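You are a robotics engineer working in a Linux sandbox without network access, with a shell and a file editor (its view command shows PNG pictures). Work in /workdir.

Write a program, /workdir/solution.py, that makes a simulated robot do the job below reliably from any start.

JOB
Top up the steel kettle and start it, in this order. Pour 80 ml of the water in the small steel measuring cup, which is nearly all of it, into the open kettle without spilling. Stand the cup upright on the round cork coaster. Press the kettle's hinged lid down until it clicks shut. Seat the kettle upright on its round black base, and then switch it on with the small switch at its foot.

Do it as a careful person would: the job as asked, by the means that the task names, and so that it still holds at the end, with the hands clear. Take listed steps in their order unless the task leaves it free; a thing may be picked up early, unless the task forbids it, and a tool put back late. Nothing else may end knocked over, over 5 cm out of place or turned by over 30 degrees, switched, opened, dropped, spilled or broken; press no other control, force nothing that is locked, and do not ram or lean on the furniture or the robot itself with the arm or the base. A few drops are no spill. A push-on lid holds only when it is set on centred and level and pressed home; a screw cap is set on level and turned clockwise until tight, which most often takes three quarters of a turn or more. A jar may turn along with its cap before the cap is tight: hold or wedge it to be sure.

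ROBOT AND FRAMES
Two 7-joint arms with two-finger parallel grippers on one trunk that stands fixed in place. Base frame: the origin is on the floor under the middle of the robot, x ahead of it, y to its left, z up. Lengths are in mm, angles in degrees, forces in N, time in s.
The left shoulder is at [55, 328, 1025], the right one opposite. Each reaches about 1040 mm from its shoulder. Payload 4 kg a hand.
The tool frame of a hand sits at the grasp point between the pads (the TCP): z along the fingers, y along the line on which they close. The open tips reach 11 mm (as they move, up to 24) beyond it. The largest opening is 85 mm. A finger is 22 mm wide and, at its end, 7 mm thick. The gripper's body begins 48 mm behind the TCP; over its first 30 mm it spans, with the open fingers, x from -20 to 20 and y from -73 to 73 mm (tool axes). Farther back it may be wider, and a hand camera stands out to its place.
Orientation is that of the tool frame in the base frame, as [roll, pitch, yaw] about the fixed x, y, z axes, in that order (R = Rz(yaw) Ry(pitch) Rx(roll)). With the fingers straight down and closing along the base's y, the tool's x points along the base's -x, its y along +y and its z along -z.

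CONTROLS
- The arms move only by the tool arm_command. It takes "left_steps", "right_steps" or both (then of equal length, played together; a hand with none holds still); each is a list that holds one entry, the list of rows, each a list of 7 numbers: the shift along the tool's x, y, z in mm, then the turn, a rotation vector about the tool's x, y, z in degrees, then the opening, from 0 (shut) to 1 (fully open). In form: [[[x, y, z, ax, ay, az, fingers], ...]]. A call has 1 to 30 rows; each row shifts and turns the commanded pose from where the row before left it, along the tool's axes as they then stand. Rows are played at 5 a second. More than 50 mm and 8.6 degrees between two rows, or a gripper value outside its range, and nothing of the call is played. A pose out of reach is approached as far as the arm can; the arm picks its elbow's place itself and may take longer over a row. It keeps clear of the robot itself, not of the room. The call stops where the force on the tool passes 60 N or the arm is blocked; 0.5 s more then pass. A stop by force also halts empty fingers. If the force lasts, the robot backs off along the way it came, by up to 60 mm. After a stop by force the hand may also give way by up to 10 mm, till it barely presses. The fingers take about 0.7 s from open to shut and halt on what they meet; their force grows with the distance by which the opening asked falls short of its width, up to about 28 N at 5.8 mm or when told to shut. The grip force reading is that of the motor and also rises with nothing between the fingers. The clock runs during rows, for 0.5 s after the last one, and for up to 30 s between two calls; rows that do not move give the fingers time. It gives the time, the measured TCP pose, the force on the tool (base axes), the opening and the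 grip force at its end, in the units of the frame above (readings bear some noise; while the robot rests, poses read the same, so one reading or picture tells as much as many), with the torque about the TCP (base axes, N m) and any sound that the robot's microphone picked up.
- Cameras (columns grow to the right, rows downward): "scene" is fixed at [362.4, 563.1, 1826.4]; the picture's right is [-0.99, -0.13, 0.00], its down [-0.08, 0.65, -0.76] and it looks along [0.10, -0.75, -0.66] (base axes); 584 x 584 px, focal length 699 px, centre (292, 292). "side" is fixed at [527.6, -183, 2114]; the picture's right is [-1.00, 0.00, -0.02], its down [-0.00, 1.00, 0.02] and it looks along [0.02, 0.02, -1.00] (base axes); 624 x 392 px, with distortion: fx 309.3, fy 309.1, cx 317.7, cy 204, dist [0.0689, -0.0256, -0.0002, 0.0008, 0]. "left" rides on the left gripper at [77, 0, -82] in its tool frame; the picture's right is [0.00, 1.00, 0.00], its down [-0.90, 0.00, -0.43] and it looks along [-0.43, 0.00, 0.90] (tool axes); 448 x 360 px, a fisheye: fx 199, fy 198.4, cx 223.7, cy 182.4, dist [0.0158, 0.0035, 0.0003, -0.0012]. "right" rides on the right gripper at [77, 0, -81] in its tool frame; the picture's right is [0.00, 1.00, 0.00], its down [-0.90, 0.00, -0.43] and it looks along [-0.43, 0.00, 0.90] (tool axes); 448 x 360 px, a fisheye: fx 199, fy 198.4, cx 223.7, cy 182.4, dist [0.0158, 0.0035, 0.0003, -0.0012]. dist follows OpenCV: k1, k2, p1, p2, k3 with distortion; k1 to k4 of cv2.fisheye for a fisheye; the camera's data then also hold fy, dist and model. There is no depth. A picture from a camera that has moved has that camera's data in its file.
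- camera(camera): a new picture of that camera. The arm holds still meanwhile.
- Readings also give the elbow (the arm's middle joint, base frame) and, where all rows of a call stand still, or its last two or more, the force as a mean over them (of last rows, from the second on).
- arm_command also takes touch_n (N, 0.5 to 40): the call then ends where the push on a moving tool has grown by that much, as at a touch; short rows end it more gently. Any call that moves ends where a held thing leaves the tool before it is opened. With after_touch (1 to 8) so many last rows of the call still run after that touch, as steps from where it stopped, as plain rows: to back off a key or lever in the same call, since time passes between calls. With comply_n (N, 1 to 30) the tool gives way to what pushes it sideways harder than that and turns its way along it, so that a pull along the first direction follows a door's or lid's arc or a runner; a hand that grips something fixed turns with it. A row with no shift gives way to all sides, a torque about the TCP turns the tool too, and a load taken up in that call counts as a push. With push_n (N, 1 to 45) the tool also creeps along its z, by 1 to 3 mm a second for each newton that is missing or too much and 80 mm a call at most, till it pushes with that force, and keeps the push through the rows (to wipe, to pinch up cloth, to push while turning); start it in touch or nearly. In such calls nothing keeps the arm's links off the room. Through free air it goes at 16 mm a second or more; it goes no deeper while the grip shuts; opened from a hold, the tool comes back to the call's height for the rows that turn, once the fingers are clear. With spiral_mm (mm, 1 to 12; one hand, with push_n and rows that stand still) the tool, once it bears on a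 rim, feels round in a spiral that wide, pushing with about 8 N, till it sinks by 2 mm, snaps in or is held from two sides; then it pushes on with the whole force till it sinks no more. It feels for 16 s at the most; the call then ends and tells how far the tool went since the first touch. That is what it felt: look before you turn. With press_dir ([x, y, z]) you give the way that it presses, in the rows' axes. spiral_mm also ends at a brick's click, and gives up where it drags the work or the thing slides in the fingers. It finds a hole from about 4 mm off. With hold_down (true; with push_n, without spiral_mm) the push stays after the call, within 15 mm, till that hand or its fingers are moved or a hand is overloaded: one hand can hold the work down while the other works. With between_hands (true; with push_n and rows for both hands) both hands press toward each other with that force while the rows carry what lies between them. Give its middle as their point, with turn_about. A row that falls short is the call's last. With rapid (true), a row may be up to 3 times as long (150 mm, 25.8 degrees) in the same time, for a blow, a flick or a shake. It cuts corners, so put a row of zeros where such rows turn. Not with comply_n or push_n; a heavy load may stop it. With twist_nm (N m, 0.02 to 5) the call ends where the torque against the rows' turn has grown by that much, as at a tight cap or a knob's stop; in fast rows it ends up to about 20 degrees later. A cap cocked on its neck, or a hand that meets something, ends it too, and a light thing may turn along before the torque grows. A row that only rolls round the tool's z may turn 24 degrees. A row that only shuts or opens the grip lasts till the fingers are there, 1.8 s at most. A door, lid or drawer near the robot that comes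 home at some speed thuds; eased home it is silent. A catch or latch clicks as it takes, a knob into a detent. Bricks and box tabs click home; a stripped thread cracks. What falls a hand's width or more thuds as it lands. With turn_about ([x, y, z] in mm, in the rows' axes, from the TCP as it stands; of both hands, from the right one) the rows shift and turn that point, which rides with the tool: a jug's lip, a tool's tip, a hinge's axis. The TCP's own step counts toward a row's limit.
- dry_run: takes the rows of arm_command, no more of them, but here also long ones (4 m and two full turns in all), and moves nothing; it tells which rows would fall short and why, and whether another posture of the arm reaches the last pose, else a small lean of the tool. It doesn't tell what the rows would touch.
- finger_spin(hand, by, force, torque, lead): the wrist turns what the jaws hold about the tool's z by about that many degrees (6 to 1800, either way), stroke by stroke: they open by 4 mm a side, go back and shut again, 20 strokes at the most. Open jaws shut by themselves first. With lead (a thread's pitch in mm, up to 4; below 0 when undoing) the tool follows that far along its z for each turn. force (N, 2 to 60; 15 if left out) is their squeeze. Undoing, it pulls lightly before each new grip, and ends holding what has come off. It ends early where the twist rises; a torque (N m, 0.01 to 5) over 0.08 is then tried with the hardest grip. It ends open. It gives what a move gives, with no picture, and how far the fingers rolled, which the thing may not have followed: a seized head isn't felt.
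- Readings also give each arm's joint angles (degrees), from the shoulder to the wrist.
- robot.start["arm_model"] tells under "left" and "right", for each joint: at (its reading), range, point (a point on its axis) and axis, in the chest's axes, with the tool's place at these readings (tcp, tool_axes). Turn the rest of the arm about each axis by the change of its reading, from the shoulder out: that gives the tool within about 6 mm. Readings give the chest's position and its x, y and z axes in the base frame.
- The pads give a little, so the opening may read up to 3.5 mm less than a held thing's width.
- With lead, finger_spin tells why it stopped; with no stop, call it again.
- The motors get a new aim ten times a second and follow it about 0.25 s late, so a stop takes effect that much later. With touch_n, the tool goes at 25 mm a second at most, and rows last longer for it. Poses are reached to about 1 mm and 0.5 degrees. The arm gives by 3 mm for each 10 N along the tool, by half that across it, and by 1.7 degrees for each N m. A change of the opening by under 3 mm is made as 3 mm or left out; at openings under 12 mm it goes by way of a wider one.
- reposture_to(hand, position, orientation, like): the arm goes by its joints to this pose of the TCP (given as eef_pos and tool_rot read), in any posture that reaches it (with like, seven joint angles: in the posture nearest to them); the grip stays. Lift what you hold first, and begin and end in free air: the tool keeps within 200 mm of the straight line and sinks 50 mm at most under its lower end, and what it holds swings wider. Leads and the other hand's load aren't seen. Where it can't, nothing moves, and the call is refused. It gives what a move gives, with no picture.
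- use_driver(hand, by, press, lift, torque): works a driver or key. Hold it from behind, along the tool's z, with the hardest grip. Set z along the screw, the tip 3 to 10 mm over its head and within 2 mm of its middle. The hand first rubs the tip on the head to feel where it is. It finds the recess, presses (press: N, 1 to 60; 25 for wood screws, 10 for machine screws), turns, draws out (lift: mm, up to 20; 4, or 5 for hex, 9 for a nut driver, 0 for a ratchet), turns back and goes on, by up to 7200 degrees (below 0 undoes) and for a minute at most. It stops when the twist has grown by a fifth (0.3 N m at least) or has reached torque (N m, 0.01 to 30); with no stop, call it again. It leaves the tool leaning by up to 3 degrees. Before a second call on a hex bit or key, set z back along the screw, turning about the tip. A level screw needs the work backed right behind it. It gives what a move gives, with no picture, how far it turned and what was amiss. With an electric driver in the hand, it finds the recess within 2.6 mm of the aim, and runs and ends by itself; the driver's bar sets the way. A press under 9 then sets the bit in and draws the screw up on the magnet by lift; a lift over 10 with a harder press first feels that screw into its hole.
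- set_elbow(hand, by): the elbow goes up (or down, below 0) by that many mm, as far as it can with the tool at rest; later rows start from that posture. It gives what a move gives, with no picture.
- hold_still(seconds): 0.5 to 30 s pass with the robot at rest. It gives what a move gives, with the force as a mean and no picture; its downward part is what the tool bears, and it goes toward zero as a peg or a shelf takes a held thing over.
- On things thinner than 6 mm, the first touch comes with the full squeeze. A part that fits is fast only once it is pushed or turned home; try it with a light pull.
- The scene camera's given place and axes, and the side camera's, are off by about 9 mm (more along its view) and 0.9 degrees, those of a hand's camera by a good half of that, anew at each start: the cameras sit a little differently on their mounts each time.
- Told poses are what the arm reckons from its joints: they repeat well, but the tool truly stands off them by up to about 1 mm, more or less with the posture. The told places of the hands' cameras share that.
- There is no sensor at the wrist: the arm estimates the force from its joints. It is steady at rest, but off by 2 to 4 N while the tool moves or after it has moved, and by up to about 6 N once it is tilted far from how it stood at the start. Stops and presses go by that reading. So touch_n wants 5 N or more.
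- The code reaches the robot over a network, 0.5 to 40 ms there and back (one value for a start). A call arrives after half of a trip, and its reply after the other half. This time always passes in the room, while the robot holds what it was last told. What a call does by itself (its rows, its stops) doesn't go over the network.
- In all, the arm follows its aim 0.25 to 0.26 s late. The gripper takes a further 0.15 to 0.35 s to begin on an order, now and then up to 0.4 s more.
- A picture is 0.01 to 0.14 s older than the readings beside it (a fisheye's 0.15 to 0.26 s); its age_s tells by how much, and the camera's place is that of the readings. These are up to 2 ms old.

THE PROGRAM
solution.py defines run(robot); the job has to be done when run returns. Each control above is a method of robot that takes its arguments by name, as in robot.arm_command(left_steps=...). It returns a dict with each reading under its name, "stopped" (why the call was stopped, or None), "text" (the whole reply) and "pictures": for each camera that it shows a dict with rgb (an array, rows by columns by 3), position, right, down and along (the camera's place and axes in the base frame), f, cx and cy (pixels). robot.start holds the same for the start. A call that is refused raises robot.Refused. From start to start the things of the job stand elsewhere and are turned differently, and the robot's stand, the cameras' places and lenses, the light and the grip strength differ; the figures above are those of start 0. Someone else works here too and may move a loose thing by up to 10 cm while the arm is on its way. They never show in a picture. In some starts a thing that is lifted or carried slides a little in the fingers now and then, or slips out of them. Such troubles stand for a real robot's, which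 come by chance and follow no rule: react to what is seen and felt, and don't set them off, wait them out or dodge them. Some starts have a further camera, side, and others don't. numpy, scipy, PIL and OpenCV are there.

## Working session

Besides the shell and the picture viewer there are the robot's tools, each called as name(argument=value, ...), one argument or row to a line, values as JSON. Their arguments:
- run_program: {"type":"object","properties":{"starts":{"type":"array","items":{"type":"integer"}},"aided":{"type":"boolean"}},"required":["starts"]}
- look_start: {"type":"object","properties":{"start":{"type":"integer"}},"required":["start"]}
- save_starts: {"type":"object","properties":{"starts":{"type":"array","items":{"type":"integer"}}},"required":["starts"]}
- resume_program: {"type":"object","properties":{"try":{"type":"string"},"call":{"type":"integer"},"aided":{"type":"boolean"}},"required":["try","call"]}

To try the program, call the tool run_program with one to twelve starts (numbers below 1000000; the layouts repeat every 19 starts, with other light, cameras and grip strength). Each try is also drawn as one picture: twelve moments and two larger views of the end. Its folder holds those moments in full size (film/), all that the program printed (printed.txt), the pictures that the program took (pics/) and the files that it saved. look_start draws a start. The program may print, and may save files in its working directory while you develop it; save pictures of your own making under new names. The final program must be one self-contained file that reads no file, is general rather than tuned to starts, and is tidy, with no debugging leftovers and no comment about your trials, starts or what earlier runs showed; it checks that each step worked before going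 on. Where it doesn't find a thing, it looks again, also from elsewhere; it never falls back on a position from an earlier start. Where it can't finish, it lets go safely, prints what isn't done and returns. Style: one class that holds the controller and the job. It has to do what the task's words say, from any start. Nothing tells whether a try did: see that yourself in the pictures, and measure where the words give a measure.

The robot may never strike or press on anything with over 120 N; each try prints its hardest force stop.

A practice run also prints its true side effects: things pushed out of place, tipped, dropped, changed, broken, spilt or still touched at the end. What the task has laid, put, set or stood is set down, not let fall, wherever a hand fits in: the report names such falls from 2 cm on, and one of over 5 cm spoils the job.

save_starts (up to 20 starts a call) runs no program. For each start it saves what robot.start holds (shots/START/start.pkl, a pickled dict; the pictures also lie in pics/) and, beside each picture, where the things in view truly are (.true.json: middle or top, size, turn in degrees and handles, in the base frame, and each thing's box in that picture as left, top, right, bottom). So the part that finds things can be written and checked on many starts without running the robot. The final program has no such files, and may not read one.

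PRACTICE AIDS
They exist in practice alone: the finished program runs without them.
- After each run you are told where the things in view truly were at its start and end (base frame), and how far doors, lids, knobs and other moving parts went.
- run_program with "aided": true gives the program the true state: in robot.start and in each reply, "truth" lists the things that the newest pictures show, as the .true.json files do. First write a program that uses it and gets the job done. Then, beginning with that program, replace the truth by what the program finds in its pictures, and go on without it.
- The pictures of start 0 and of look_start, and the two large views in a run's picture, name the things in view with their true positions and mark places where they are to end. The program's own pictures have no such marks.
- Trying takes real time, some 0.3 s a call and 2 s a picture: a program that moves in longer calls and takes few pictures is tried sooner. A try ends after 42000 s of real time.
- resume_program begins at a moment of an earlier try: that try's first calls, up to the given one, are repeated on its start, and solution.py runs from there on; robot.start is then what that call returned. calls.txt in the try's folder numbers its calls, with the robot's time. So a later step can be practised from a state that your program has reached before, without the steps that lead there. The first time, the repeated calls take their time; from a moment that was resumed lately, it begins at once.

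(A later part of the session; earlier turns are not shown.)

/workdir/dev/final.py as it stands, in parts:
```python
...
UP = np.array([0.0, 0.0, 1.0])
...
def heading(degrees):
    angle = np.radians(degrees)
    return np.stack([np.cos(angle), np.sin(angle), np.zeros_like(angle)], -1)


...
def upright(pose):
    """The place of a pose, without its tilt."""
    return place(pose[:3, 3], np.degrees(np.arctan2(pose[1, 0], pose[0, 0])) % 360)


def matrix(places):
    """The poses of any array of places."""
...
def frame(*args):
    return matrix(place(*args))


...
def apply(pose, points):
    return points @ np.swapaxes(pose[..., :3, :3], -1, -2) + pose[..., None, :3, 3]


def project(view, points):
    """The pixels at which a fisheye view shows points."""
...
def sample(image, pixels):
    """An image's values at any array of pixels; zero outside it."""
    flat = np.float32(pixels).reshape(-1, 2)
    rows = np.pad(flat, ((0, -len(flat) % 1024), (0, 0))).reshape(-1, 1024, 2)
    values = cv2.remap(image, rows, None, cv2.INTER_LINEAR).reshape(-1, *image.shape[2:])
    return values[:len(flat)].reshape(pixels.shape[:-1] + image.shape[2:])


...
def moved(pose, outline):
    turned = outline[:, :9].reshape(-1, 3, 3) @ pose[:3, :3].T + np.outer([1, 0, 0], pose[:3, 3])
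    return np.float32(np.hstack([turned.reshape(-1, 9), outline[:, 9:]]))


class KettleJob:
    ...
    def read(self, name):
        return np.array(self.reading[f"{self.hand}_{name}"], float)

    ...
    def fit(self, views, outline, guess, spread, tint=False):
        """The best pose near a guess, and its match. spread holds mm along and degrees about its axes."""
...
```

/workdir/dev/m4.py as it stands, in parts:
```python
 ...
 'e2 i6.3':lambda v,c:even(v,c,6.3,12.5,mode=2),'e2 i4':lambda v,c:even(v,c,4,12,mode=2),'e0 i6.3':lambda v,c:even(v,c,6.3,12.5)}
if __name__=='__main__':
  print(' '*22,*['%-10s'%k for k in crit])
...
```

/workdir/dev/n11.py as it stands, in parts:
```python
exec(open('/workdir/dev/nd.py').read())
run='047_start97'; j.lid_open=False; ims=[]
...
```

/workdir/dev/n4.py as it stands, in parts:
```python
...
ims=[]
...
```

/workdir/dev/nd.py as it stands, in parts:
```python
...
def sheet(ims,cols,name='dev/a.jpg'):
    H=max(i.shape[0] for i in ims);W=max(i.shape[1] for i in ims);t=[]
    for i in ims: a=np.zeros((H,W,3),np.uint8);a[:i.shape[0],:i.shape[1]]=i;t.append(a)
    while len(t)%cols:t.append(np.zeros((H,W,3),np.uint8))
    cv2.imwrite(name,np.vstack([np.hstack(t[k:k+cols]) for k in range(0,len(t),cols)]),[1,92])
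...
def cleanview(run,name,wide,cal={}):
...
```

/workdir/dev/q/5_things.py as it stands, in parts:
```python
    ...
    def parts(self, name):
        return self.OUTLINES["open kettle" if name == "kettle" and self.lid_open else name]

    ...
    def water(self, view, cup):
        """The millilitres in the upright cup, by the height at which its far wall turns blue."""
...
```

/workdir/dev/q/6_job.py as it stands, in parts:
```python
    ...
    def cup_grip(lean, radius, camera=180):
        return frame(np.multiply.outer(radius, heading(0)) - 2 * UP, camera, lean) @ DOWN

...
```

run_program(
  starts=[99,100,101,102,103,116],
)

```text
start 99: the program ran to its end; ended at 392 s after 169 calls; force stops 0; side effects: none; picture: runs/051_start99/film.png
truly, at the start (base frame, mm): measuring cup middle [402.0, -99.0, 940.0], turned -82.0 degrees; kettle middle [511.0, -306.0, 1012.0], turned 174.0 degrees; cork coaster middle [433.0, 63.0, 916.0], turned -103.0 degrees; kettle lid middle [489.0, -305.0, 1170.0], turned to 81.9 degrees (shut 0.0, open 82.0); kettle base top [791.0, -366.0, 931.0], turned 180.0 degrees; kettle switch middle [498.0, -208.0, 936.0], turned to -0.0 degrees (shut 0.0, open 14.0); knotted salt sachet middle [475.0, 485.0, 955.0], turned 180.0 degrees; broccoli floret middle [682.0, 187.0, 1052.0], turned -104.0 degrees; blender base dial middle [667.0, -182.0, 984.0], turned to 0.0 degrees (shut 0.0, open 140.0); broccoli floret middle [702.0, 208.0, 1008.0], turned -107.0 degrees; broccoli floret middle [683.0, 151.0, 1013.0], turned -31.0 degrees; broccoli floret middle [741.0, 216.0, 1027.0], turned 177.0 degrees; broccoli floret middle [725.0, 164.0, 1038.0], turned 90.0 degrees; broccoli floret middle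 [712.0, 116.0, 1032.0], turned -129.0 degrees; crumpled freezer bag middle [570.0, 640.0, 931.0], turned 180.0 degrees; broccoli floret middle [700.0, 107.0, 988.0], turned 165.0 degrees
truly, at the end (base frame, mm): measuring cup middle [431.0, 107.0, 945.0], turned 92.0 degrees; kettle middle [765.0, -389.0, 1028.0], turned -146.0 degrees; cork coaster middle [433.0, 61.0, 917.0], turned -103.0 degrees; kettle lid middle [788.0, -373.0, 1129.0], turned to -0.0 degrees (shut 0.0, open 82.0); kettle switch middle [692.0, -323.0, 943.0], turned to 14.0 degrees (shut 0.0, open 14.0); coffee maker brew button middle [410.0, -700.0, 1186.0], slid to -0.0 (shut 0.0, open 3.0); knotted salt sachet middle [475.0, 485.0, 955.0], turned 180.0 degrees; broccoli floret middle [682.0, 187.0, 1052.0], turned -104.0 degrees
truly, parts that move: kettle lid turns from 0 (shut) to 82 (open) degrees: 81.9 at the start, -0 to 81.9 on the way, -0 at the end; kettle switch turns from 0 (shut) to 14 (open) degrees: -0 at the start, -0 to 14 on the way, 14 at the end; blender base dial turns from 0 (shut) to 140 (open) degrees: 0 at the start, 0 to 0 on the way, 0 at the end; coffee maker brew button slides from 0 (shut) to 3 (open) mm: -0 at the start, -0 to -0 on the way, -0 at the end; breakfast top drawer slides from 0 (shut) to 400 (open) mm: 0 at the start, 0 to 0 on the way, 0 at the end; toaster lever slides from 0 (shut) to 74 (open) mm: -0 at the start, -0 to -0 on the way, -0 at the end; toaster browning dial turns from 0 (shut) to 250 (open) degrees: 100 at the start, 100 to 100 on the way, 100 at the end; toaster cancel button slides from 0 (shut) to 2 (open) mm: -0 at the start, -0 to -0 on the way, -0 at the end

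start 100: the program ran to its end; ended at 390 s after 167 calls; force stops 0; side effects: none; picture: runs/051_start100/film.png
truly, at the start (base frame, mm): measuring cup middle [403.0, -202.0, 940.0], turned -13.0 degrees; kettle middle [439.0, -350.0, 1012.0], turned -180.0 degrees; cork coaster middle [402.0, 5.0, 916.0], turned -6.0 degrees; kettle lid middle [417.0, -351.0, 1170.0], turned to 81.9 degrees (shut 0.0, open 82.0); kettle base top [741.0, -366.0, 931.0], turned 180.0 degrees; kettle switch middle [415.0, -253.0, 936.0], turned to -0.0 degrees (shut 0.0, open 14.0); blender base dial middle [617.0, -182.0, 984.0], turned to 0.0 degrees (shut 0.0, open 140.0); knotted salt sachet middle [425.0, 485.0, 955.0], turned 180.0 degrees; blender base middle [715.0, -165.0, 996.0], turned -80.0 degrees; broccoli floret middle [632.0, 187.0, 1052.0], turned -104.0 degrees; broccoli floret middle [652.0, 208.0, 1008.0], turned -107.0 degrees; broccoli floret middle [633.0, 151.0, 1013.0], turned -31.0 degrees; broccoli floret middle [691.0, 216.0, 1027.0], turned 177.0 degrees; broccoli floret middle [691.0, 44.0, 1037.0], turned 105.0 degrees; broccoli floret middle [675.0, 164.0, 1038.0], turned 90.0 degrees; kettle base middle [741.0, -366.0, 925.0], turned -150.0 degrees
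truly, at the end (base frame, mm): measuring cup middle [398.0, 47.0, 945.0], turned 94.0 degrees; kettle middle [716.0, -391.0, 1028.0], turned -141.0 degrees; cork coaster middle [402.0, 5.0, 917.0], turned -6.0 degrees; kettle lid middle [738.0, -373.0, 1129.0], turned to -0.0 degrees (shut 0.0, open 82.0); kettle base top [741.0, -366.0, 931.0], turned -180.0 degrees; kettle switch middle [638.0, -330.0, 943.0], turned to 14.0 degrees (shut 0.0, open 14.0); coffee maker brew button middle [360.0, -700.0, 1186.0], slid to -0.0 (shut 0.0, open 3.0); knotted salt sachet middle [425.0, 485.0, 955.0], turned 180.0 degrees; broccoli floret middle [632.0, 187.0, 1052.0], turned -104.0 degrees; broccoli floret middle [652.0, 208.0, 1008.0], turned -107.0 degrees; blender base dial middle [617.0, -182.0, 984.0], turned to 0.0 degrees (shut 0.0, open 140.0); broccoli floret middle [633.0, 151.0, 1013.0], turned -31.0 degrees
truly, parts that move: kettle lid turns from 0 (shut) to 82 (open) degrees: 81.9 at the start, -0 to 81.9 on the way, -0 at the end; kettle switch turns from 0 (shut) to 14 (open) degrees: -0 at the start, -0 to 14 on the way, 14 at the end; blender base dial turns from 0 (shut) to 140 (open) degrees: 0 at the start, 0 to 0 on the way, 0 at the end; coffee maker brew button slides from 0 (shut) to 3 (open) mm: -0 at the start, -0 to -0 on the way, -0 at the end; breakfast top drawer slides from 0 (shut) to 400 (open) mm: 0 at the start, 0 to 0 on the way, 0 at the end; coffee maker lid turns from 0 (shut) to 100 (open) degrees: -0 at the start, -0 to -0 on the way, -0 at the end; mug cupboard right door turns from 0 (shut) to 100 (open) degrees: 0 at the start, 0 to 0 on the way, 0 at the end; toaster lever slides from 0 (shut) to 74 (open) mm: -0 at the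 start, -0 to -0 on the way, -0 at the end

start 101: the program ran to its end; ended at 419 s after 174 calls; force stops 0; side effects: none; picture: runs/051_start101/film.png
truly, at the start (base frame, mm): measuring cup middle [547.0, -165.0, 940.0], turned -18.0 degrees; kettle middle [461.0, -392.0, 1012.0], turned -130.0 degrees; cork coaster middle [515.0, 109.0, 916.0], turned 13.0 degrees; kettle lid middle [448.0, -409.0, 1170.0], turned to 81.9 degrees (shut 0.0, open 82.0); kettle base top [791.0, -366.0, 931.0], turned 180.0 degrees; kettle switch middle [371.0, -349.0, 936.0], turned to -0.0 degrees (shut 0.0, open 14.0); knotted salt sachet middle [475.0, 485.0, 955.0], turned 180.0 degrees; broccoli floret middle [682.0, 187.0, 1052.0], turned -104.0 degrees; blender base dial middle [667.0, -182.0, 984.0], turned to 0.0 degrees (shut 0.0, open 140.0); coffee maker brew button middle [410.0, -700.0, 1186.0], slid to -0.0 (shut 0.0, open 3.0); broccoli floret middle [702.0, 208.0, 1008.0], turned -107.0 degrees; broccoli floret middle [683.0, 151.0, 1013.0], turned -31.0 degrees; broccoli floret middle [741.0, 216.0, 1027.0], turned 177.0 degrees; broccoli floret middle [725.0, 164.0, 1038.0], turned 90.0 degrees; broccoli floret middle [712.0, 116.0, 1032.0], turned -129.0 degrees; crumpled freezer bag middle [570.0, 640.0, 931.0], turned 180.0 degrees
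truly, at the end (base frame, mm): measuring cup middle [492.0, 145.0, 945.0], turned 121.0 degrees; kettle middle [765.0, -382.0, 1028.0], turned -145.0 degrees; cork coaster middle [515.0, 108.0, 917.0], turned 13.0 degrees; kettle lid middle [788.0, -367.0, 1129.0], turned to -0.0 degrees (shut 0.0, open 82.0); kettle base top [791.0, -366.0, 931.0], turned -180.0 degrees; kettle switch middle [692.0, -317.0, 943.0], turned to 14.0 degrees (shut 0.0, open 14.0); coffee maker brew button middle [410.0, -700.0, 1186.0], slid to -0.0 (shut 0.0, open 3.0); knotted salt sachet middle [475.0, 485.0, 955.0], turned 180.0 degrees; broccoli floret middle [682.0, 187.0, 1052.0], turned -104.0 degrees
truly, parts that move: kettle lid turns from 0 (shut) to 82 (open) degrees: 81.9 at the start, -0 to 81.9 on the way, -0 at the end; kettle switch turns from 0 (shut) to 14 (open) degrees: -0 at the start, -0 to 14 on the way, 14 at the end; blender base dial turns from 0 (shut) to 140 (open) degrees: 0 at the start, 0 to 0 on the way, 0 at the end; coffee maker brew button slides from 0 (shut) to 3 (open) mm: -0 at the start, -0 to -0 on the way, -0 at the end; breakfast top drawer slides from 0 (shut) to 400 (open) mm: 0 at the start, 0 to 0 on the way, 0 at the end; coffee maker lid turns from 0 (shut) to 100 (open) degrees: -0 at the start, -0 to -0 on the way, -0 at the end; toaster browning dial turns from 0 (shut) to 250 (open) degrees: 100 at the start, 100 to 100 on the way, 100 at the end; toaster lever slides from 0 (shut) to 74 (open) mm: -0 at the start, -0 to -0 on the way, -0 at the end

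start 102: the program ran to its end; ended at 401 s after 173 calls; force stops 0; side effects: none; picture: runs/051_start102/film.png
truly, at the start (base frame, mm): measuring cup middle [393.0, -46.0, 940.0], turned 40.0 degrees; kettle middle [450.0, -300.0, 1012.0], turned -163.0 degrees; cork coaster middle [419.0, 108.0, 916.0], turned 177.0 degrees; kettle lid middle [430.0, -307.0, 1170.0], turned to 81.9 degrees (shut 0.0, open 82.0); kettle base top [778.0, -385.0, 931.0], turned -122.0 degrees; kettle switch middle [399.0, -214.0, 936.0], turned to 0.0 degrees (shut 0.0, open 14.0); knotted salt sachet middle [425.0, 485.0, 955.0], turned 180.0 degrees; broccoli floret middle [632.0, 187.0, 1052.0], turned -104.0 degrees; blender base dial middle [617.0, -182.0, 984.0], turned to 0.0 degrees (shut 0.0, open 140.0); broccoli floret middle [652.0, 208.0, 1008.0], turned -107.0 degrees; broccoli floret middle [633.0, 151.0, 1013.0], turned -31.0 degrees; broccoli floret middle [691.0, 216.0, 1027.0], turned 177.0 degrees; broccoli floret middle [675.0, 164.0, 1038.0], turned 90.0 degrees; broccoli floret middle [662.0, 116.0, 1032.0], turned -129.0 degrees; broccoli floret middle [707.0, 232.0, 981.0], turned 49.0 degrees; broccoli floret middle [650.0, 107.0, 988.0], turned 165.0 degrees
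truly, at the end (base frame, mm): measuring cup middle [409.0, 147.0, 945.0], turned 105.0 degrees; kettle middle [750.0, -407.0, 1028.0], turned -146.0 degrees; cork coaster middle [422.0, 97.0, 917.0], turned 177.0 degrees; kettle lid middle [773.0, -392.0, 1129.0], turned to -0.0 degrees (shut 0.0, open 82.0); kettle switch middle [677.0, -341.0, 943.0], turned to 14.0 degrees (shut 0.0, open 14.0); coffee maker brew button middle [360.0, -700.0, 1186.0], slid to -0.0 (shut 0.0, open 3.0); knotted salt sachet middle [425.0, 485.0, 955.0], turned 180.0 degrees; broccoli floret middle [632.0, 187.0, 1052.0], turned -104.0 degrees; broccoli floret middle [652.0, 208.0, 1008.0], turned -107.0 degrees; blender base dial middle [617.0, -182.0, 984.0], turned to 0.0 degrees (shut 0.0, open 140.0); broccoli floret middle [633.0, 151.0, 1013.0], turned -31.0 degrees
truly, parts that move: kettle lid turns from 0 (shut) to 82 (open) degrees: 81.9 at the start, -0 to 81.9 on the way, -0 at the end; kettle switch turns from 0 (shut) to 14 (open) degrees: 0 at the start, 0 to 14 on the way, 14 at the end; blender base dial turns from 0 (shut) to 140 (open) degrees: 0 at the start, 0 to 0 on the way, 0 at the end; coffee maker brew button slides from 0 (shut) to 3 (open) mm: -0 at the start, -0 to -0 on the way, -0 at the end; breakfast top drawer slides from 0 (shut) to 400 (open) mm: 0 at the start, 0 to 0 on the way, 0 at the end; toaster lever slides from 0 (shut) to 74 (open) mm: -0 at the start, -0 to -0 on the way, -0 at the end; toaster browning dial turns from 0 (shut) to 250 (open) degrees: 100 at the start, 100 to 100 on the way, 100 at the end; toaster cancel button slides from 0 (shut) to 2 (open) mm: -0 at the start, -0 to -0 on the way, -0 at the end

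start 103: the program ran to its end; ended at 353 s after 152 calls; force stops 0; side effects: none; picture: runs/051_start103/film.png
truly, at the start (base frame, mm): measuring cup middle [579.0, -211.0, 940.0], turned 106.0 degrees; kettle middle [489.0, -400.0, 1012.0], turned -180.0 degrees; cork coaster middle [450.0, 44.0, 916.0], turned -64.0 degrees; kettle lid middle [467.0, -401.0, 1170.0], turned to 81.9 degrees (shut 0.0, open 82.0); kettle base top [791.0, -416.0, 931.0], turned 180.0 degrees; kettle switch middle [465.0, -303.0, 936.0], turned to -0.0 degrees (shut 0.0, open 14.0); knotted salt sachet middle [475.0, 435.0, 955.0], turned 180.0 degrees; blender base dial middle [667.0, -232.0, 984.0], turned to 0.0 degrees (shut 0.0, open 140.0); broccoli floret middle [682.0, 137.0, 1052.0], turned -104.0 degrees; crumpled freezer bag middle [570.0, 590.0, 931.0], turned 180.0 degrees; broccoli floret middle [702.0, 158.0, 1008.0], turned -107.0 degrees; broccoli floret middle [683.0, 101.0, 1013.0], turned -31.0 degrees; small cutting board middle [560.0, 635.0, 916.0], turned -180.0 degrees; broccoli floret middle [741.0, 166.0, 1027.0], turned 177.0 degrees; coffee maker brew button middle [410.0, -750.0, 1186.0], slid to -0.0 (shut 0.0, open 3.0); broccoli floret middle [725.0, 114.0, 1038.0], turned 90.0 degrees
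truly, at the end (base frame, mm): measuring cup middle [438.0, 83.0, 945.0], turned 104.0 degrees; kettle middle [770.0, -437.0, 1028.0], turned -141.0 degrees; cork coaster middle [450.0, 43.0, 917.0], turned -64.0 degrees; kettle lid middle [792.0, -420.0, 1129.0], turned to -0.0 degrees (shut 0.0, open 82.0); kettle base top [791.0, -416.0, 931.0], turned 180.0 degrees; kettle switch middle [692.0, -377.0, 943.0], turned to 14.0 degrees (shut 0.0, open 14.0); knotted salt sachet middle [475.0, 435.0, 955.0], turned 180.0 degrees; coffee maker brew button middle [410.0, -750.0, 1186.0], slid to -0.0 (shut 0.0, open 3.0)
truly, parts that move: kettle lid turns from 0 (shut) to 82 (open) degrees: 81.9 at the start, -0 to 81.9 on the way, -0 at the end; kettle switch turns from 0 (shut) to 14 (open) degrees: -0 at the start, -0 to 14 on the way, 14 at the end; blender base dial turns from 0 (shut) to 140 (open) degrees: 0 at the start, 0 to 0 on the way, 0 at the end; coffee maker brew button slides from 0 (shut) to 3 (open) mm: -0 at the start, -0 to -0 on the way, -0 at the end; toaster lever slides from 0 (shut) to 74 (open) mm: -0 at the start, -0 to -0 on the way, -0 at the end; toaster browning dial turns from 0 (shut) to 250 (open) degrees: 100 at the start, 100 to 100 on the way, 100 at the end; toaster cancel button slides from 0 (shut) to 2 (open) mm: -0 at the start, -0 to -0 on the way, -0 at the end

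start 116: the program ran to its end; ended at 361 s after 156 calls; force stops 0; side effects: none; picture: runs/051_start116/film.png
truly, at the start (base frame, mm): measuring cup middle [513.0, -23.0, 940.0], turned 94.0 degrees; kettle middle [511.0, -257.0, 1012.0], turned -176.0 degrees; cork coaster middle [454.0, 152.0, 916.0], turned -113.0 degrees; kettle lid middle [489.0, -259.0, 1170.0], turned to 81.9 degrees (shut 0.0, open 82.0); kettle base top [791.0, -366.0, 931.0], turned 180.0 degrees; kettle switch middle [481.0, -162.0, 936.0], turned to -0.0 degrees (shut 0.0, open 14.0); knotted salt sachet middle [475.0, 485.0, 955.0], turned 180.0 degrees; broccoli floret middle [682.0, 187.0, 1052.0], turned -104.0 degrees; blender base dial middle [667.0, -182.0, 984.0], turned to 0.0 degrees (shut 0.0, open 140.0); coffee maker brew button middle [410.0, -700.0, 1186.0], slid to -0.0 (shut 0.0, open 3.0); broccoli floret middle [702.0, 208.0, 1008.0], turned -107.0 degrees; broccoli floret middle [683.0, 151.0, 1013.0], turned -31.0 degrees; broccoli floret middle [741.0, 216.0, 1027.0], turned 177.0 degrees; broccoli floret middle [725.0, 164.0, 1038.0], turned 90.0 degrees; broccoli floret middle [712.0, 116.0, 1032.0], turned -129.0 degrees; crumpled freezer bag middle [570.0, 640.0, 931.0], turned 180.0 degrees
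truly, at the end (base frame, mm): measuring cup middle [439.0, 191.0, 945.0], turned 106.0 degrees; kettle middle [769.0, -387.0, 1028.0], turned -144.0 degrees; cork coaster middle [454.0, 151.0, 917.0], turned -113.0 degrees; kettle lid middle [792.0, -371.0, 1129.0], turned to -0.0 degrees (shut 0.0, open 82.0); kettle base top [791.0, -366.0, 931.0], turned 180.0 degrees; kettle switch middle [694.0, -323.0, 943.0], turned to 14.0 degrees (shut 0.0, open 14.0); coffee maker brew button middle [410.0, -700.0, 1186.0], slid to -0.0 (shut 0.0, open 3.0); knotted salt sachet middle [475.0, 485.0, 955.0], turned 180.0 degrees; broccoli floret middle [682.0, 187.0, 1052.0], turned -104.0 degrees
truly, parts that move: kettle lid turns from 0 (shut) to 82 (open) degrees: 81.9 at the start, -0 to 81.9 on the way, -0 at the end; kettle switch turns from 0 (shut) to 14 (open) degrees: -0 at the start, -0 to 14 on the way, 14 at the end; blender base dial turns from 0 (shut) to 140 (open) degrees: 0 at the start, 0 to 0 on the way, 0 at the end; coffee maker brew button slides from 0 (shut) to 3 (open) mm: -0 at the start, -0 to -0 on the way, -0 at the end; toaster lever slides from 0 (shut) to 74 (open) mm: -0 at the start, -0 to -0 on the way, -0 at the end; toaster browning dial turns from 0 (shut) to 250 (open) degrees: 100 at the start, 100 to 100 on the way, 100 at the end; toaster cancel button slides from 0 (shut) to 2 (open) mm: -0 at the start, -0 to -0 on the way, -0 at the end
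```

View /workdir/runs/051_start102/film.png

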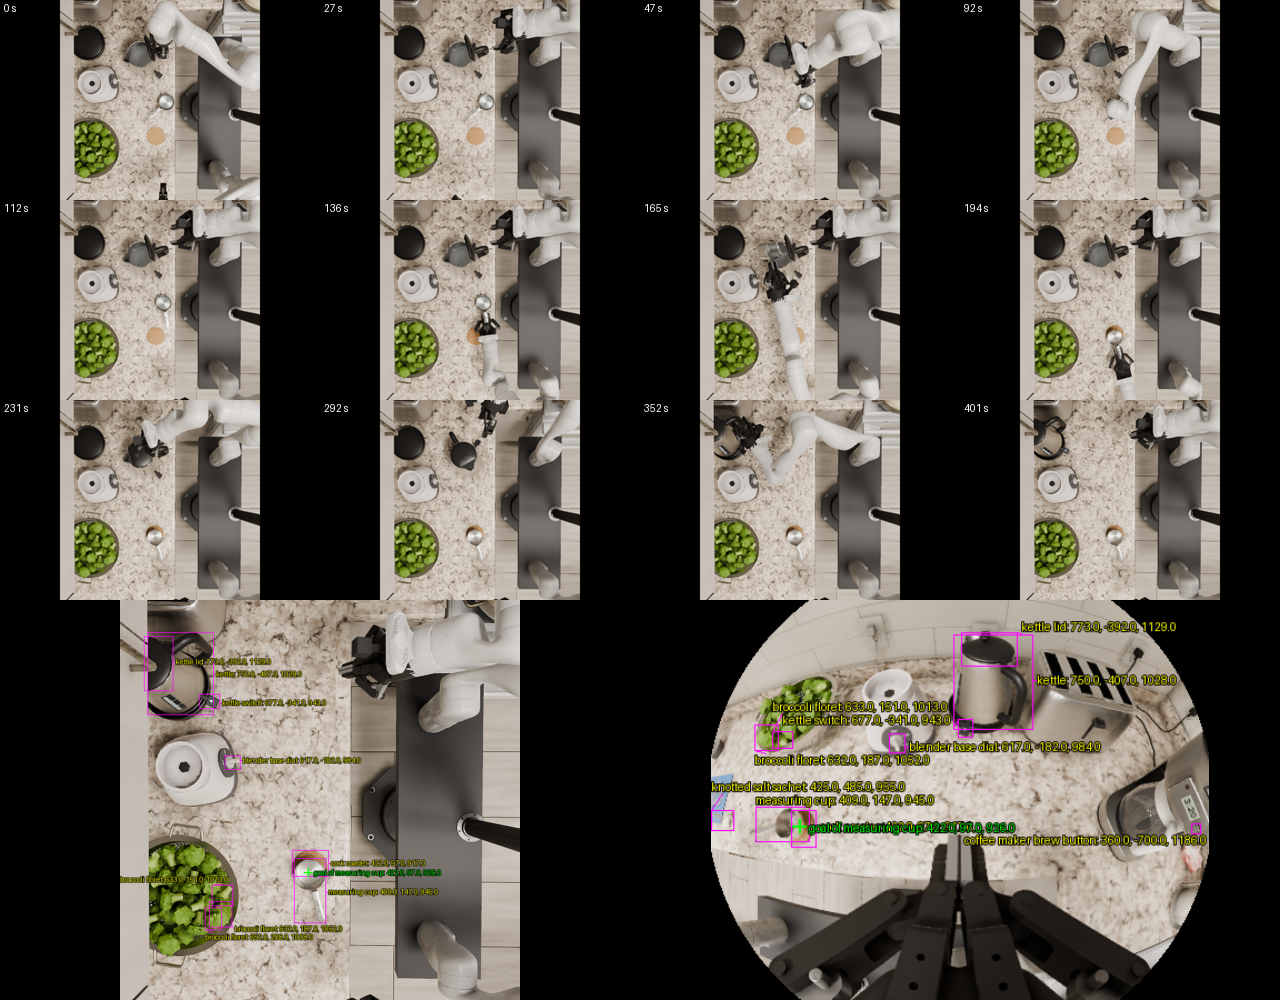

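```bash
cd /workdir; cmp solution.py dev/final.py && echo same; cat runs/051_*/printed.txt; ls runs/051_start102/pics/*.png | xargs -n1 basename | tr '\n' ' '; sed -n 38,85p runs/051_start102/calls.txt | tr '\n' ';'
```

```text
same
000_left.png 000_right.png 000_scene.png 000_side.png 008_left.png 012_left.png 016_left.png 020_right.png 024_right.png 028_right.png 035_right.png 040_right.png 057_left.png 058_left.png 059_right.png 067_left.png 069_left.png 074_left.png 078_left.png 079_left.png 080_right.png 084_left.png 085_left.png 086_right.png 087_left.png 088_right.png 099_left.png 100_left.png 102_left.png 103_left.png 104_right.png 116_left.png 117_right.png 124_right.png 128_right.png 139_right.png 140_right.png 144_right.png 145_right.png 148_right.png 154_right.png 167_right.png 175_right.png 196_right.png 200_right.png 205_right.png 38 106.8 s reposture_to;39 109.4 s reposture_to;40 112.1 s reposture_to;41 112.8 s arm_command;42 115.5 s reposture_to;43 117.5 s reposture_to;44 117.5 s camera;45 117.6 s camera;46 117.6 s camera;47 120.3 s arm_command;48 124.1 s reposture_to;49 126.3 s reposture_to;50 128.5 s reposture_to;51 130.8 s reposture_to;52 130.8 s camera;53 133.9 s arm_command;54 133.9 s camera;55 135.8 s arm_command;56 136.9 s arm_command;57 138.9 s hold_still;58 138.9 s camera;59 144.3 s arm_command;60 146.3 s hold_still;61 146.3 s camera;62 146.5 s camera;63 146.5 s camera;64 150.7 s arm_command;65 153.2 s arm_command;66 153.2 s camera;67 153.3 s camera;68 153.3 s camera;69 154.5 s camera;70 154.5 s camera;71 159.7 s arm_command;72 164.8 s arm_command;73 169.9 s arm_command;74 174.4 s hold_still;75 179.1 s arm_command;76 181.8 s arm_command;77 183.8 s hold_still;78 183.8 s camera;79 184.0 s camera;80 188.5 s arm_command;81 188.5 s camera;82 188.6 s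 camera;83 188.6 s camera;84 192.2 s arm_command;85 193.9 s arm_command;
```

run_program(
  starts=[104,105,114,115,117,126],
)

```text
start 104: the program ran to its end; ended at 410 s after 175 calls; force stops 0; side effects: none; picture: runs/052_start104/film.png
truly, at the start (base frame, mm): measuring cup middle [459.0, -58.0, 940.0], turned -106.0 degrees; kettle middle [471.0, -289.0, 1012.0], turned -166.0 degrees; cork coaster middle [470.0, 142.0, 916.0], turned 50.0 degrees; kettle lid middle [451.0, -294.0, 1170.0], turned to 81.9 degrees (shut 0.0, open 82.0); kettle base top [791.0, -366.0, 931.0], turned 180.0 degrees; kettle switch middle [425.0, -201.0, 936.0], turned to -0.0 degrees (shut 0.0, open 14.0); knotted salt sachet middle [475.0, 485.0, 955.0], turned 180.0 degrees; broccoli floret middle [682.0, 187.0, 1052.0], turned -104.0 degrees; blender base dial middle [667.0, -182.0, 984.0], turned to 0.0 degrees (shut 0.0, open 140.0); broccoli floret middle [702.0, 208.0, 1008.0], turned -107.0 degrees; broccoli floret middle [683.0, 151.0, 1013.0], turned -31.0 degrees; broccoli floret middle [741.0, 216.0, 1027.0], turned 177.0 degrees; broccoli floret middle [725.0, 164.0, 1038.0], turned 90.0 degrees; broccoli floret middle [712.0, 116.0, 1032.0], turned -129.0 degrees; crumpled freezer bag middle [570.0, 640.0, 931.0], turned 180.0 degrees; broccoli floret middle [700.0, 107.0, 988.0], turned 165.0 degrees
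truly, at the end (base frame, mm): measuring cup middle [501.0, 148.0, 945.0], turned 130.0 degrees; kettle middle [766.0, -385.0, 1028.0], turned -147.0 degrees; cork coaster middle [527.0, 114.0, 917.0], turned 50.0 degrees; kettle lid middle [790.0, -370.0, 1129.0], turned to -0.0 degrees (shut 0.0, open 82.0); kettle base top [791.0, -366.0, 931.0], turned 180.0 degrees; kettle switch middle [695.0, -318.0, 943.0], turned to 14.0 degrees (shut 0.0, open 14.0); coffee maker brew button middle [410.0, -700.0, 1186.0], slid to -0.0 (shut 0.0, open 3.0); knotted salt sachet middle [475.0, 485.0, 955.0], turned 180.0 degrees
truly, parts that move: kettle lid turns from 0 (shut) to 82 (open) degrees: 81.9 at the start, -0 to 81.9 on the way, -0 at the end; kettle switch turns from 0 (shut) to 14 (open) degrees: -0 at the start, -0 to 14 on the way, 14 at the end; blender base dial turns from 0 (shut) to 140 (open) degrees: 0 at the start, 0 to 0 on the way, 0 at the end; coffee maker brew button slides from 0 (shut) to 3 (open) mm: -0 at the start, -0 to -0 on the way, -0 at the end; breakfast top drawer slides from 0 (shut) to 400 (open) mm: 0 at the start, 0 to 0 on the way, 0 at the end; spice cupboard right door turns from 0 (shut) to 100 (open) degrees: 0 at the start, 0 to 0 on the way, 0 at the end; mug cupboard left door turns from 0 (shut) to 100 (open) degrees: 0 at the start, 0 to 0 on the way, 0 at the end; toaster lever slides from 0 (shut) to 74 (open) mm: -0 at the start, -0 to -0 on the way, -0 at the end

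start 105: the program ran to its end; ended at 426 s after 187 calls; force stops 0; side effects: none; picture: runs/052_start105/film.png
truly, at the start (base frame, mm): measuring cup middle [388.0, -155.0, 940.0], turned 109.0 degrees; kettle middle [439.0, -350.0, 1012.0], turned -180.0 degrees; cork coaster middle [443.0, 221.0, 916.0], turned -134.0 degrees; kettle lid middle [417.0, -351.0, 1170.0], turned to 81.9 degrees (shut 0.0, open 82.0); kettle base top [741.0, -366.0, 931.0], turned 180.0 degrees; kettle switch middle [415.0, -253.0, 936.0], turned to -0.0 degrees (shut 0.0, open 14.0); blender base dial middle [617.0, -182.0, 984.0], turned to 0.0 degrees (shut 0.0, open 140.0); knotted salt sachet middle [425.0, 485.0, 955.0], turned 180.0 degrees; blender base middle [715.0, -165.0, 996.0], turned -80.0 degrees; broccoli floret middle [632.0, 187.0, 1052.0], turned -104.0 degrees; broccoli floret middle [652.0, 208.0, 1008.0], turned -107.0 degrees; broccoli floret middle [633.0, 151.0, 1013.0], turned -31.0 degrees; broccoli floret middle [691.0, 216.0, 1027.0], turned 177.0 degrees; broccoli floret middle [691.0, 44.0, 1037.0], turned 105.0 degrees; broccoli floret middle [675.0, 164.0, 1038.0], turned 90.0 degrees; kettle base middle [741.0, -366.0, 925.0], turned -150.0 degrees
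truly, at the end (base frame, mm): measuring cup middle [420.0, 256.0, 945.0], turned 126.0 degrees; kettle middle [713.0, -387.0, 1028.0], turned -139.0 degrees; cork coaster middle [450.0, 212.0, 917.0], turned -135.0 degrees; kettle lid middle [734.0, -369.0, 1129.0], turned to -0.0 degrees (shut 0.0, open 82.0); kettle base top [741.0, -367.0, 931.0], turned 180.0 degrees; kettle switch middle [632.0, -330.0, 943.0], turned to 14.0 degrees (shut 0.0, open 14.0); coffee maker brew button middle [360.0, -700.0, 1186.0], slid to -0.0 (shut 0.0, open 3.0); knotted salt sachet middle [425.0, 485.0, 955.0], turned 180.0 degrees; broccoli floret middle [632.0, 187.0, 1052.0], turned -104.0 degrees; broccoli floret middle [652.0, 208.0, 1008.0], turned -107.0 degrees; blender base dial middle [617.0, -182.0, 984.0], turned to 0.0 degrees (shut 0.0, open 140.0); broccoli floret middle [633.0, 151.0, 1013.0], turned -31.0 degrees
truly, parts that move: kettle lid turns from 0 (shut) to 82 (open) degrees: 81.9 at the start, -0 to 81.9 on the way, -0 at the end; kettle switch turns from 0 (shut) to 14 (open) degrees: -0 at the start, -0 to 14 on the way, 14 at the end; blender base dial turns from 0 (shut) to 140 (open) degrees: 0 at the start, 0 to 0 on the way, 0 at the end; coffee maker brew button slides from 0 (shut) to 3 (open) mm: -0 at the start, -0 to -0 on the way, -0 at the end; breakfast top drawer slides from 0 (shut) to 400 (open) mm: 0 at the start, 0 to 0 on the way, 0 at the end; toaster cancel button slides from 0 (shut) to 2 (open) mm: -0 at the start, -0 to -0 on the way, -0 at the end; toaster lever slides from 0 (shut) to 74 (open) mm: -0 at the start, -0 to -0 on the way, -0 at the end; toaster browning dial turns from 0 (shut) to 250 (open) degrees: 100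 at the start, 100 to 100 on the way, 100 at the end
Could not seat the kettle on its base yet: the kettle does not sit amid its base

start 114: the program ran to its end; ended at 392 s after 167 calls; force stops 0; side effects: none; picture: runs/052_start114/film.png
truly, at the start (base frame, mm): measuring cup middle [484.0, -205.0, 940.0], turned -1.0 degrees; kettle middle [515.0, -399.0, 1012.0], turned -133.0 degrees; cork coaster middle [504.0, -3.0, 916.0], turned 170.0 degrees; kettle lid middle [500.0, -415.0, 1170.0], turned to 81.9 degrees (shut 0.0, open 82.0); kettle base top [841.0, -416.0, 931.0], turned 180.0 degrees; kettle switch middle [428.0, -351.0, 936.0], turned to -0.0 degrees (shut 0.0, open 14.0); knotted salt sachet middle [525.0, 435.0, 955.0], turned 180.0 degrees; blender base dial middle [717.0, -232.0, 984.0], turned to 0.0 degrees (shut 0.0, open 140.0); crumpled freezer bag middle [620.0, 590.0, 931.0], turned 180.0 degrees; broccoli floret middle [732.0, 137.0, 1052.0], turned -104.0 degrees; coffee maker brew button middle [460.0, -750.0, 1186.0], slid to -0.0 (shut 0.0, open 3.0); broccoli floret middle [752.0, 158.0, 1008.0], turned -107.0 degrees; small cutting board middle [610.0, 635.0, 916.0], turned -180.0 degrees; broccoli floret middle [733.0, 101.0, 1013.0], turned -31.0 degrees
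truly, at the end (base frame, mm): measuring cup middle [497.0, 37.0, 945.0], turned 101.0 degrees; kettle middle [816.0, -434.0, 1028.0], turned -145.0 degrees; cork coaster middle [504.0, -3.0, 917.0], turned 170.0 degrees; kettle lid middle [839.0, -418.0, 1129.0], turned to -0.0 degrees (shut 0.0, open 82.0); kettle base top [841.0, -416.0, 931.0], turned -180.0 degrees; kettle switch middle [741.0, -370.0, 943.0], turned to 14.0 degrees (shut 0.0, open 14.0); knotted salt sachet middle [525.0, 435.0, 955.0], turned 180.0 degrees
truly, parts that move: kettle lid turns from 0 (shut) to 82 (open) degrees: 81.9 at the start, -0 to 81.9 on the way, -0 at the end; kettle switch turns from 0 (shut) to 14 (open) degrees: -0 at the start, -0 to 14 on the way, 14 at the end; blender base dial turns from 0 (shut) to 140 (open) degrees: 0 at the start, 0 to 0 on the way, 0 at the end; coffee maker brew button slides from 0 (shut) to 3 (open) mm: -0 at the start, -0 to -0 on the way, -0 at the end; breakfast top drawer slides from 0 (shut) to 400 (open) mm: 0 at the start, 0 to 0 on the way, 0 at the end; coffee maker lid turns from 0 (shut) to 100 (open) degrees: -0 at the start, -0 to -0 on the way, -0 at the end; toaster lever slides from 0 (shut) to 74 (open) mm: -0 at the start, -0 to -0 on the way, -0 at the end; toaster browning dial turns from 0 (shut) to 250 (open) degrees: 100 at the start, 100 to 100 on the way, 100 at the end

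start 115: the program ran to its end; ended at 451 s after 196 calls; force stops 0; side effects: none; picture: runs/052_start115/film.png
truly, at the start (base frame, mm): measuring cup middle [474.0, -164.0, 940.0], turned 106.0 degrees; kettle middle [539.0, -350.0, 1012.0], turned -180.0 degrees; cork coaster middle [473.0, 237.0, 916.0], turned -35.0 degrees; kettle lid middle [517.0, -351.0, 1170.0], turned to 81.9 degrees (shut 0.0, open 82.0); kettle base top [841.0, -366.0, 931.0], turned 180.0 degrees; kettle switch middle [515.0, -253.0, 936.0], turned to -0.0 degrees (shut 0.0, open 14.0); knotted salt sachet middle [525.0, 485.0, 955.0], turned 180.0 degrees; broccoli floret middle [732.0, 187.0, 1052.0], turned -104.0 degrees; blender base dial middle [717.0, -182.0, 984.0], turned to 0.0 degrees (shut 0.0, open 140.0); broccoli floret middle [752.0, 208.0, 1008.0], turned -107.0 degrees; broccoli floret middle [733.0, 151.0, 1013.0], turned -31.0 degrees; crumpled freezer bag middle [620.0, 640.0, 931.0], turned 180.0 degrees; broccoli floret middle [775.0, 164.0, 1038.0], turned 90.0 degrees; broccoli floret middle [791.0, 216.0, 1027.0], turned 177.0 degrees
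truly, at the end (base frame, mm): measuring cup middle [457.0, 274.0, 945.0], turned 111.0 degrees; kettle middle [819.0, -386.0, 1028.0], turned -143.0 degrees; cork coaster middle [473.0, 237.0, 917.0], turned -35.0 degrees; kettle lid middle [842.0, -370.0, 1129.0], turned to -0.0 degrees (shut 0.0, open 82.0); kettle base top [841.0, -366.0, 931.0], turned 180.0 degrees; kettle switch middle [743.0, -324.0, 943.0], turned to 14.0 degrees (shut 0.0, open 14.0); coffee maker brew button middle [460.0, -700.0, 1186.0], slid to -0.0 (shut 0.0, open 3.0); knotted salt sachet middle [525.0, 485.0, 955.0], turned 180.0 degrees
truly, parts that move: kettle lid turns from 0 (shut) to 82 (open) degrees: 81.9 at the start, -0 to 81.9 on the way, -0 at the end; kettle switch turns from 0 (shut) to 14 (open) degrees: -0 at the start, -0 to 14 on the way, 14 at the end; blender base dial turns from 0 (shut) to 140 (open) degrees: 0 at the start, 0 to 0 on the way, 0 at the end; coffee maker brew button slides from 0 (shut) to 3 (open) mm: -0 at the start, -0 to -0 on the way, -0 at the end; breakfast top drawer slides from 0 (shut) to 400 (open) mm: 0 at the start, 0 to 0 on the way, 0 at the end; toaster cancel button slides from 0 (shut) to 2 (open) mm: -0 at the start, -0 to -0 on the way, -0 at the end; toaster lever slides from 0 (shut) to 74 (open) mm: -0 at the start, -0 to -0 on the way, -0 at the end; toaster browning dial turns from 0 (shut) to 250 (open) degrees: 100 at the start, 100 to 100 on the way, 100 at the end
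Could not pour 80 ml into the kettle yet: the water is still in the cup

start 117: the program ran to its end; ended at 431 s after 187 calls; force stops 0; side effects: none; picture: runs/052_start117/film.png
truly, at the start (base frame, mm): measuring cup middle [410.0, -101.0, 940.0], turned 48.0 degrees; kettle middle [450.0, -321.0, 1012.0], turned -168.0 degrees; cork coaster middle [406.0, 248.0, 916.0], turned -30.0 degrees; kettle lid middle [428.0, -326.0, 1170.0], turned to 81.9 degrees (shut 0.0, open 82.0); kettle base top [741.0, -366.0, 931.0], turned 180.0 degrees; kettle switch middle [407.0, -231.0, 936.0], turned to 0.0 degrees (shut 0.0, open 14.0); knotted salt sachet middle [425.0, 485.0, 955.0], turned 180.0 degrees; broccoli floret middle [632.0, 187.0, 1052.0], turned -104.0 degrees; blender base dial middle [617.0, -182.0, 984.0], turned to 0.0 degrees (shut 0.0, open 140.0); broccoli floret middle [652.0, 208.0, 1008.0], turned -107.0 degrees; broccoli floret middle [633.0, 151.0, 1013.0], turned -31.0 degrees; broccoli floret middle [691.0, 216.0, 1027.0], turned 177.0 degrees; broccoli floret middle [675.0, 164.0, 1038.0], turned 90.0 degrees; coffee maker brew button middle [360.0, -700.0, 1186.0], slid to -0.0 (shut 0.0, open 3.0); broccoli floret middle [662.0, 116.0, 1032.0], turned -129.0 degrees; broccoli floret middle [707.0, 232.0, 981.0], turned 49.0 degrees
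truly, at the end (base frame, mm): measuring cup middle [380.0, 283.0, 945.0], turned 123.0 degrees; kettle middle [713.0, -384.0, 1028.0], turned -142.0 degrees; cork coaster middle [410.0, 247.0, 917.0], turned -30.0 degrees; kettle lid middle [736.0, -367.0, 1129.0], turned to -0.0 degrees (shut 0.0, open 82.0); kettle base top [741.0, -366.0, 931.0], turned -180.0 degrees; kettle switch middle [636.0, -323.0, 943.0], turned to 14.0 degrees (shut 0.0, open 14.0); coffee maker brew button middle [360.0, -700.0, 1186.0], slid to -0.0 (shut 0.0, open 3.0); knotted salt sachet middle [425.0, 485.0, 955.0], turned 180.0 degrees; broccoli floret middle [632.0, 187.0, 1052.0], turned -104.0 degrees; broccoli floret middle [652.0, 208.0, 1008.0], turned -107.0 degrees; broccoli floret middle [633.0, 151.0, 1013.0], turned -31.0 degrees; blender base dial middle [617.0, -182.0, 984.0], turned to 0.0 degrees (shut 0.0, open 140.0)
truly, parts that move: kettle lid turns from 0 (shut) to 82 (open) degrees: 81.9 at the start, -0 to 81.9 on the way, -0 at the end; kettle switch turns from 0 (shut) to 14 (open) degrees: 0 at the start, 0 to 14 on the way, 14 at the end; blender base dial turns from 0 (shut) to 140 (open) degrees: 0 at the start, 0 to 0 on the way, 0 at the end; coffee maker brew button slides from 0 (shut) to 3 (open) mm: -0 at the start, -0 to -0 on the way, -0 at the end; breakfast top drawer slides from 0 (shut) to 400 (open) mm: 0 at the start, 0 to 0 on the way, 0 at the end; toaster lever slides from 0 (shut) to 74 (open) mm: -0 at the start, -0 to -0 on the way, -0 at the end; toaster browning dial turns from 0 (shut) to 250 (open) degrees: 100 at the start, 100 to 100 on the way, 100 at the end; toaster cancel button slides from 0 (shut) to 2 (open) mm: -0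 at the start, -0 to -0 on the way, -0 at the end
Could not seat the kettle on its base yet: the kettle does not sit amid its base

start 126: the program ran to its end; ended at 392 s after 168 calls; force stops 0; side effects: none; picture: runs/052_start126/film.png
truly, at the start (base frame, mm): measuring cup middle [545.0, 61.0, 940.0], turned -103.0 degrees; kettle middle [463.0, -322.0, 1012.0], turned 178.0 degrees; cork coaster middle [419.0, 174.0, 916.0], turned 80.0 degrees; kettle lid middle [441.0, -322.0, 1170.0], turned to 81.9 degrees (shut 0.0, open 82.0); kettle base top [791.0, -366.0, 931.0], turned 180.0 degrees; kettle switch middle [441.0, -225.0, 936.0], turned to -0.0 degrees (shut 0.0, open 14.0); knotted salt sachet middle [475.0, 485.0, 955.0], turned 180.0 degrees; broccoli floret middle [682.0, 187.0, 1052.0], turned -104.0 degrees; blender base dial middle [667.0, -182.0, 984.0], turned to 0.0 degrees (shut 0.0, open 140.0); coffee maker brew button middle [410.0, -700.0, 1186.0], slid to -0.0 (shut 0.0, open 3.0); broccoli floret middle [702.0, 208.0, 1008.0], turned -107.0 degrees; broccoli floret middle [683.0, 151.0, 1013.0], turned -31.0 degrees; broccoli floret middle [741.0, 216.0, 1027.0], turned 177.0 degrees; broccoli floret middle [725.0, 164.0, 1038.0], turned 90.0 degrees; broccoli floret middle [712.0, 116.0, 1032.0], turned -129.0 degrees; crumpled freezer bag middle [570.0, 640.0, 931.0], turned 180.0 degrees
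truly, at the end (base frame, mm): measuring cup middle [410.0, 212.0, 945.0], turned 105.0 degrees; kettle middle [767.0, -385.0, 1028.0], turned -143.0 degrees; cork coaster middle [419.0, 173.0, 917.0], turned 80.0 degrees; kettle lid middle [790.0, -369.0, 1129.0], turned to -0.0 degrees (shut 0.0, open 82.0); kettle base top [791.0, -366.0, 931.0], turned 180.0 degrees; kettle switch middle [691.0, -323.0, 943.0], turned to 14.0 degrees (shut 0.0, open 14.0); coffee maker brew button middle [410.0, -700.0, 1186.0], slid to -0.0 (shut 0.0, open 3.0); knotted salt sachet middle [475.0, 485.0, 955.0], turned 180.0 degrees; broccoli floret middle [682.0, 187.0, 1052.0], turned -104.0 degrees
truly, parts that move: kettle lid turns from 0 (shut) to 82 (open) degrees: 81.9 at the start, -0 to 81.9 on the way, -0 at the end; kettle switch turns from 0 (shut) to 14 (open) degrees: -0 at the start, -0 to 14 on the way, 14 at the end; blender base dial turns from 0 (shut) to 140 (open) degrees: 0 at the start, 0 to 0 on the way, 0 at the end; coffee maker brew button slides from 0 (shut) to 3 (open) mm: -0 at the start, -0 to -0 on the way, -0 at the end; toaster browning dial turns from 0 (shut) to 250 (open) degrees: 100 at the start, 100 to 100 on the way, 100 at the end; toaster lever slides from 0 (shut) to 74 (open) mm: -0 at the start, -0 to -0 on the way, -0 at the end; toaster cancel button slides from 0 (shut) to 2 (open) mm: -0 at the start, -0 to -0 on the way, -0 at the end; coffee maker lid turns from 0 (shut) to 100 (open) degrees: -0 at the start, -0 to -0 on the way, -0 at the end
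```

```bash
cd /workdir; cmp solution.py dev/final.py && echo same; for s in 115 105 117; do ls runs/052_start$s/pics/*.png | xargs -n1 basename | sed 's/.png//;s/_left/L/;s/_right/R/' | tr '\n' ' '; echo; done; grep -n hold_still runs/052_start115/calls.txt | tr '\n' ' '
```

```text
same
000L 000R 000_scene 000_side 008L 012L 016L 020R 024R 028R 036L 037L 038R 047L 049L 054L 058L 059L 060R 064L 065L 066R 067L 068R 078L 091L 092L 093R 101L 103L 108L 111L 112L 113R 117L 118L 119R 120L 121R 130L 131L 133L 134L 135R 146L 147R 153R 158R 168R 169R 173R 174R 177R 183R 193R 201R 221R 225R 230R 
000L 000R 000_scene 000_side 008L 012L 016L 020R 024R 028R 036L 037L 038R 046L 048L 053L 057L 058L 059R 063L 064L 065R 066L 067R 077L 078L 081L 082L 083R 095L 096R 103R 107R 118R 119R 123R 124R 127R 133R 146R 155R 175R 179R 183R 193R 210R 215R 219R 
000L 000R 000_scene 000_side 008L 012L 016L 021R 023R 027R 035L 036L 037R 044L 046L 051L 055L 056L 057R 061L 062L 063R 064L 065R 075L 076L 079L 080L 081R 093L 094R 101R 105R 116R 117R 121R 122R 126R 131R 144R 154R 176R 180R 184R 193R 210R 214R 220R 
41:41 102.8 s hold_still 44:44 110.4 s hold_still 57:57 135.5 s hold_still 60:60 146.6 s hold_still 85:85 198.0 s hold_still 88:88 205.6 s hold_still 101:101 232.7 s hold_still 104:104 243.4 s hold_still 
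```

```bash
cd /workdir; cat > dev/n12.py <<'E'
exec(open('/workdir/dev/nd.py').read())
import json
def cupview(run,name):
    """fit the held cup in a left view by search over lean"""
    v=cleanview(run,name,16); j.hand='left'
    tool=v['told']@inv(j.mount['left']); best=None
    for lean in (44,52,60,68):
        g=j.cup_grip(lean,72); pivot=g[:3,3]; ex=tool@inv(g)@frame(pivot)
        o=moved(frame(-pivot),np.vstack(j.parts('cup'))); p,s=j.fit([v],o,ex,(5,2,4,1,8,1.5))
        if best is None or s>best[1]: best=(p@frame(-pivot),s)
    return v,best[0],best[1]
def profile(v,cup):
    pose,_=j.fit([v],j.CUP_RIM,matrix(cup),(4,4,3,0,0,0))
    depths=np.arange(6,40,0.25)[:,None,None]
    wall=heading(np.linspace(140,220,60))*(38-depths/6.5)-depths*UP
    red,green,blue=sample(np.float32(v['rgb']),project(v,apply(pose,wall))).T
    tint=((blue+green-2*red)/(red+green+blue+1)).mean(0)
    rise=np.gradient(cv2.GaussianBlur(tint[:,None],None,3)[:,0])
    return depths.ravel(),tint,rise
if __name__=='__main__':
    run='052_start115'; ims=[]
    for n in ('054_left','058_left','078_left','108_left','111_left','130_left'):
        v,p,s=cupview(run,n); d,t,r=profile(v,upright(p))
        print(n,'%.2f'%s,'read %.1f'%j.water(v,upright(p)),'rise %.4f'%r.max(),'tint',t[::12].round(3))
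        im=cv2.resize(v['rgb'][90:270,140:310,::-1],None,fx=2.4,fy=2.4,interpolation=cv2.INTER_CUBIC); cv2.putText(im,n,(3,14),0,0.5,(0,255,255),1); ims.append(im)
    sheet(ims,3)
E
python dev/n12.py
```

```text
054_left 0.32 read 88.3 rise 0.0046 tint [-0.082 -0.086 -0.084 -0.087 -0.088 -0.087 -0.065 -0.021 -0.04  -0.044 -0.044 -0.025]
058_left 0.25 read 103.1 rise 0.0043 tint [-0.08  -0.081 -0.084 -0.084 -0.082 -0.045 -0.02  -0.034 -0.038 -0.034 -0.024 -0.025]
078_left 0.24 read 39.3 rise 0.0028 tint [-0.08  -0.081 -0.083 -0.08  -0.08  -0.086 -0.086 -0.087 -0.091 -0.095 -0.097 -0.069]
108_left 0.31 read 0.0 rise 0.0007 tint [-0.088 -0.087 -0.088 -0.084 -0.088 -0.088 -0.091 -0.09  -0.092 -0.094 -0.098 -0.101]
111_left 0.28 read 0.0 rise 0.0009 tint [-0.081 -0.081 -0.083 -0.082 -0.084 -0.085 -0.084 -0.09  -0.087 -0.093 -0.094 -0.089]
130_left 0.29 read 0.0 rise 0.0006 tint [-0.083 -0.083 -0.08  -0.083 -0.082 -0.089 -0.084 -0.089 -0.087 -0.092 -0.093 -0.097]
```

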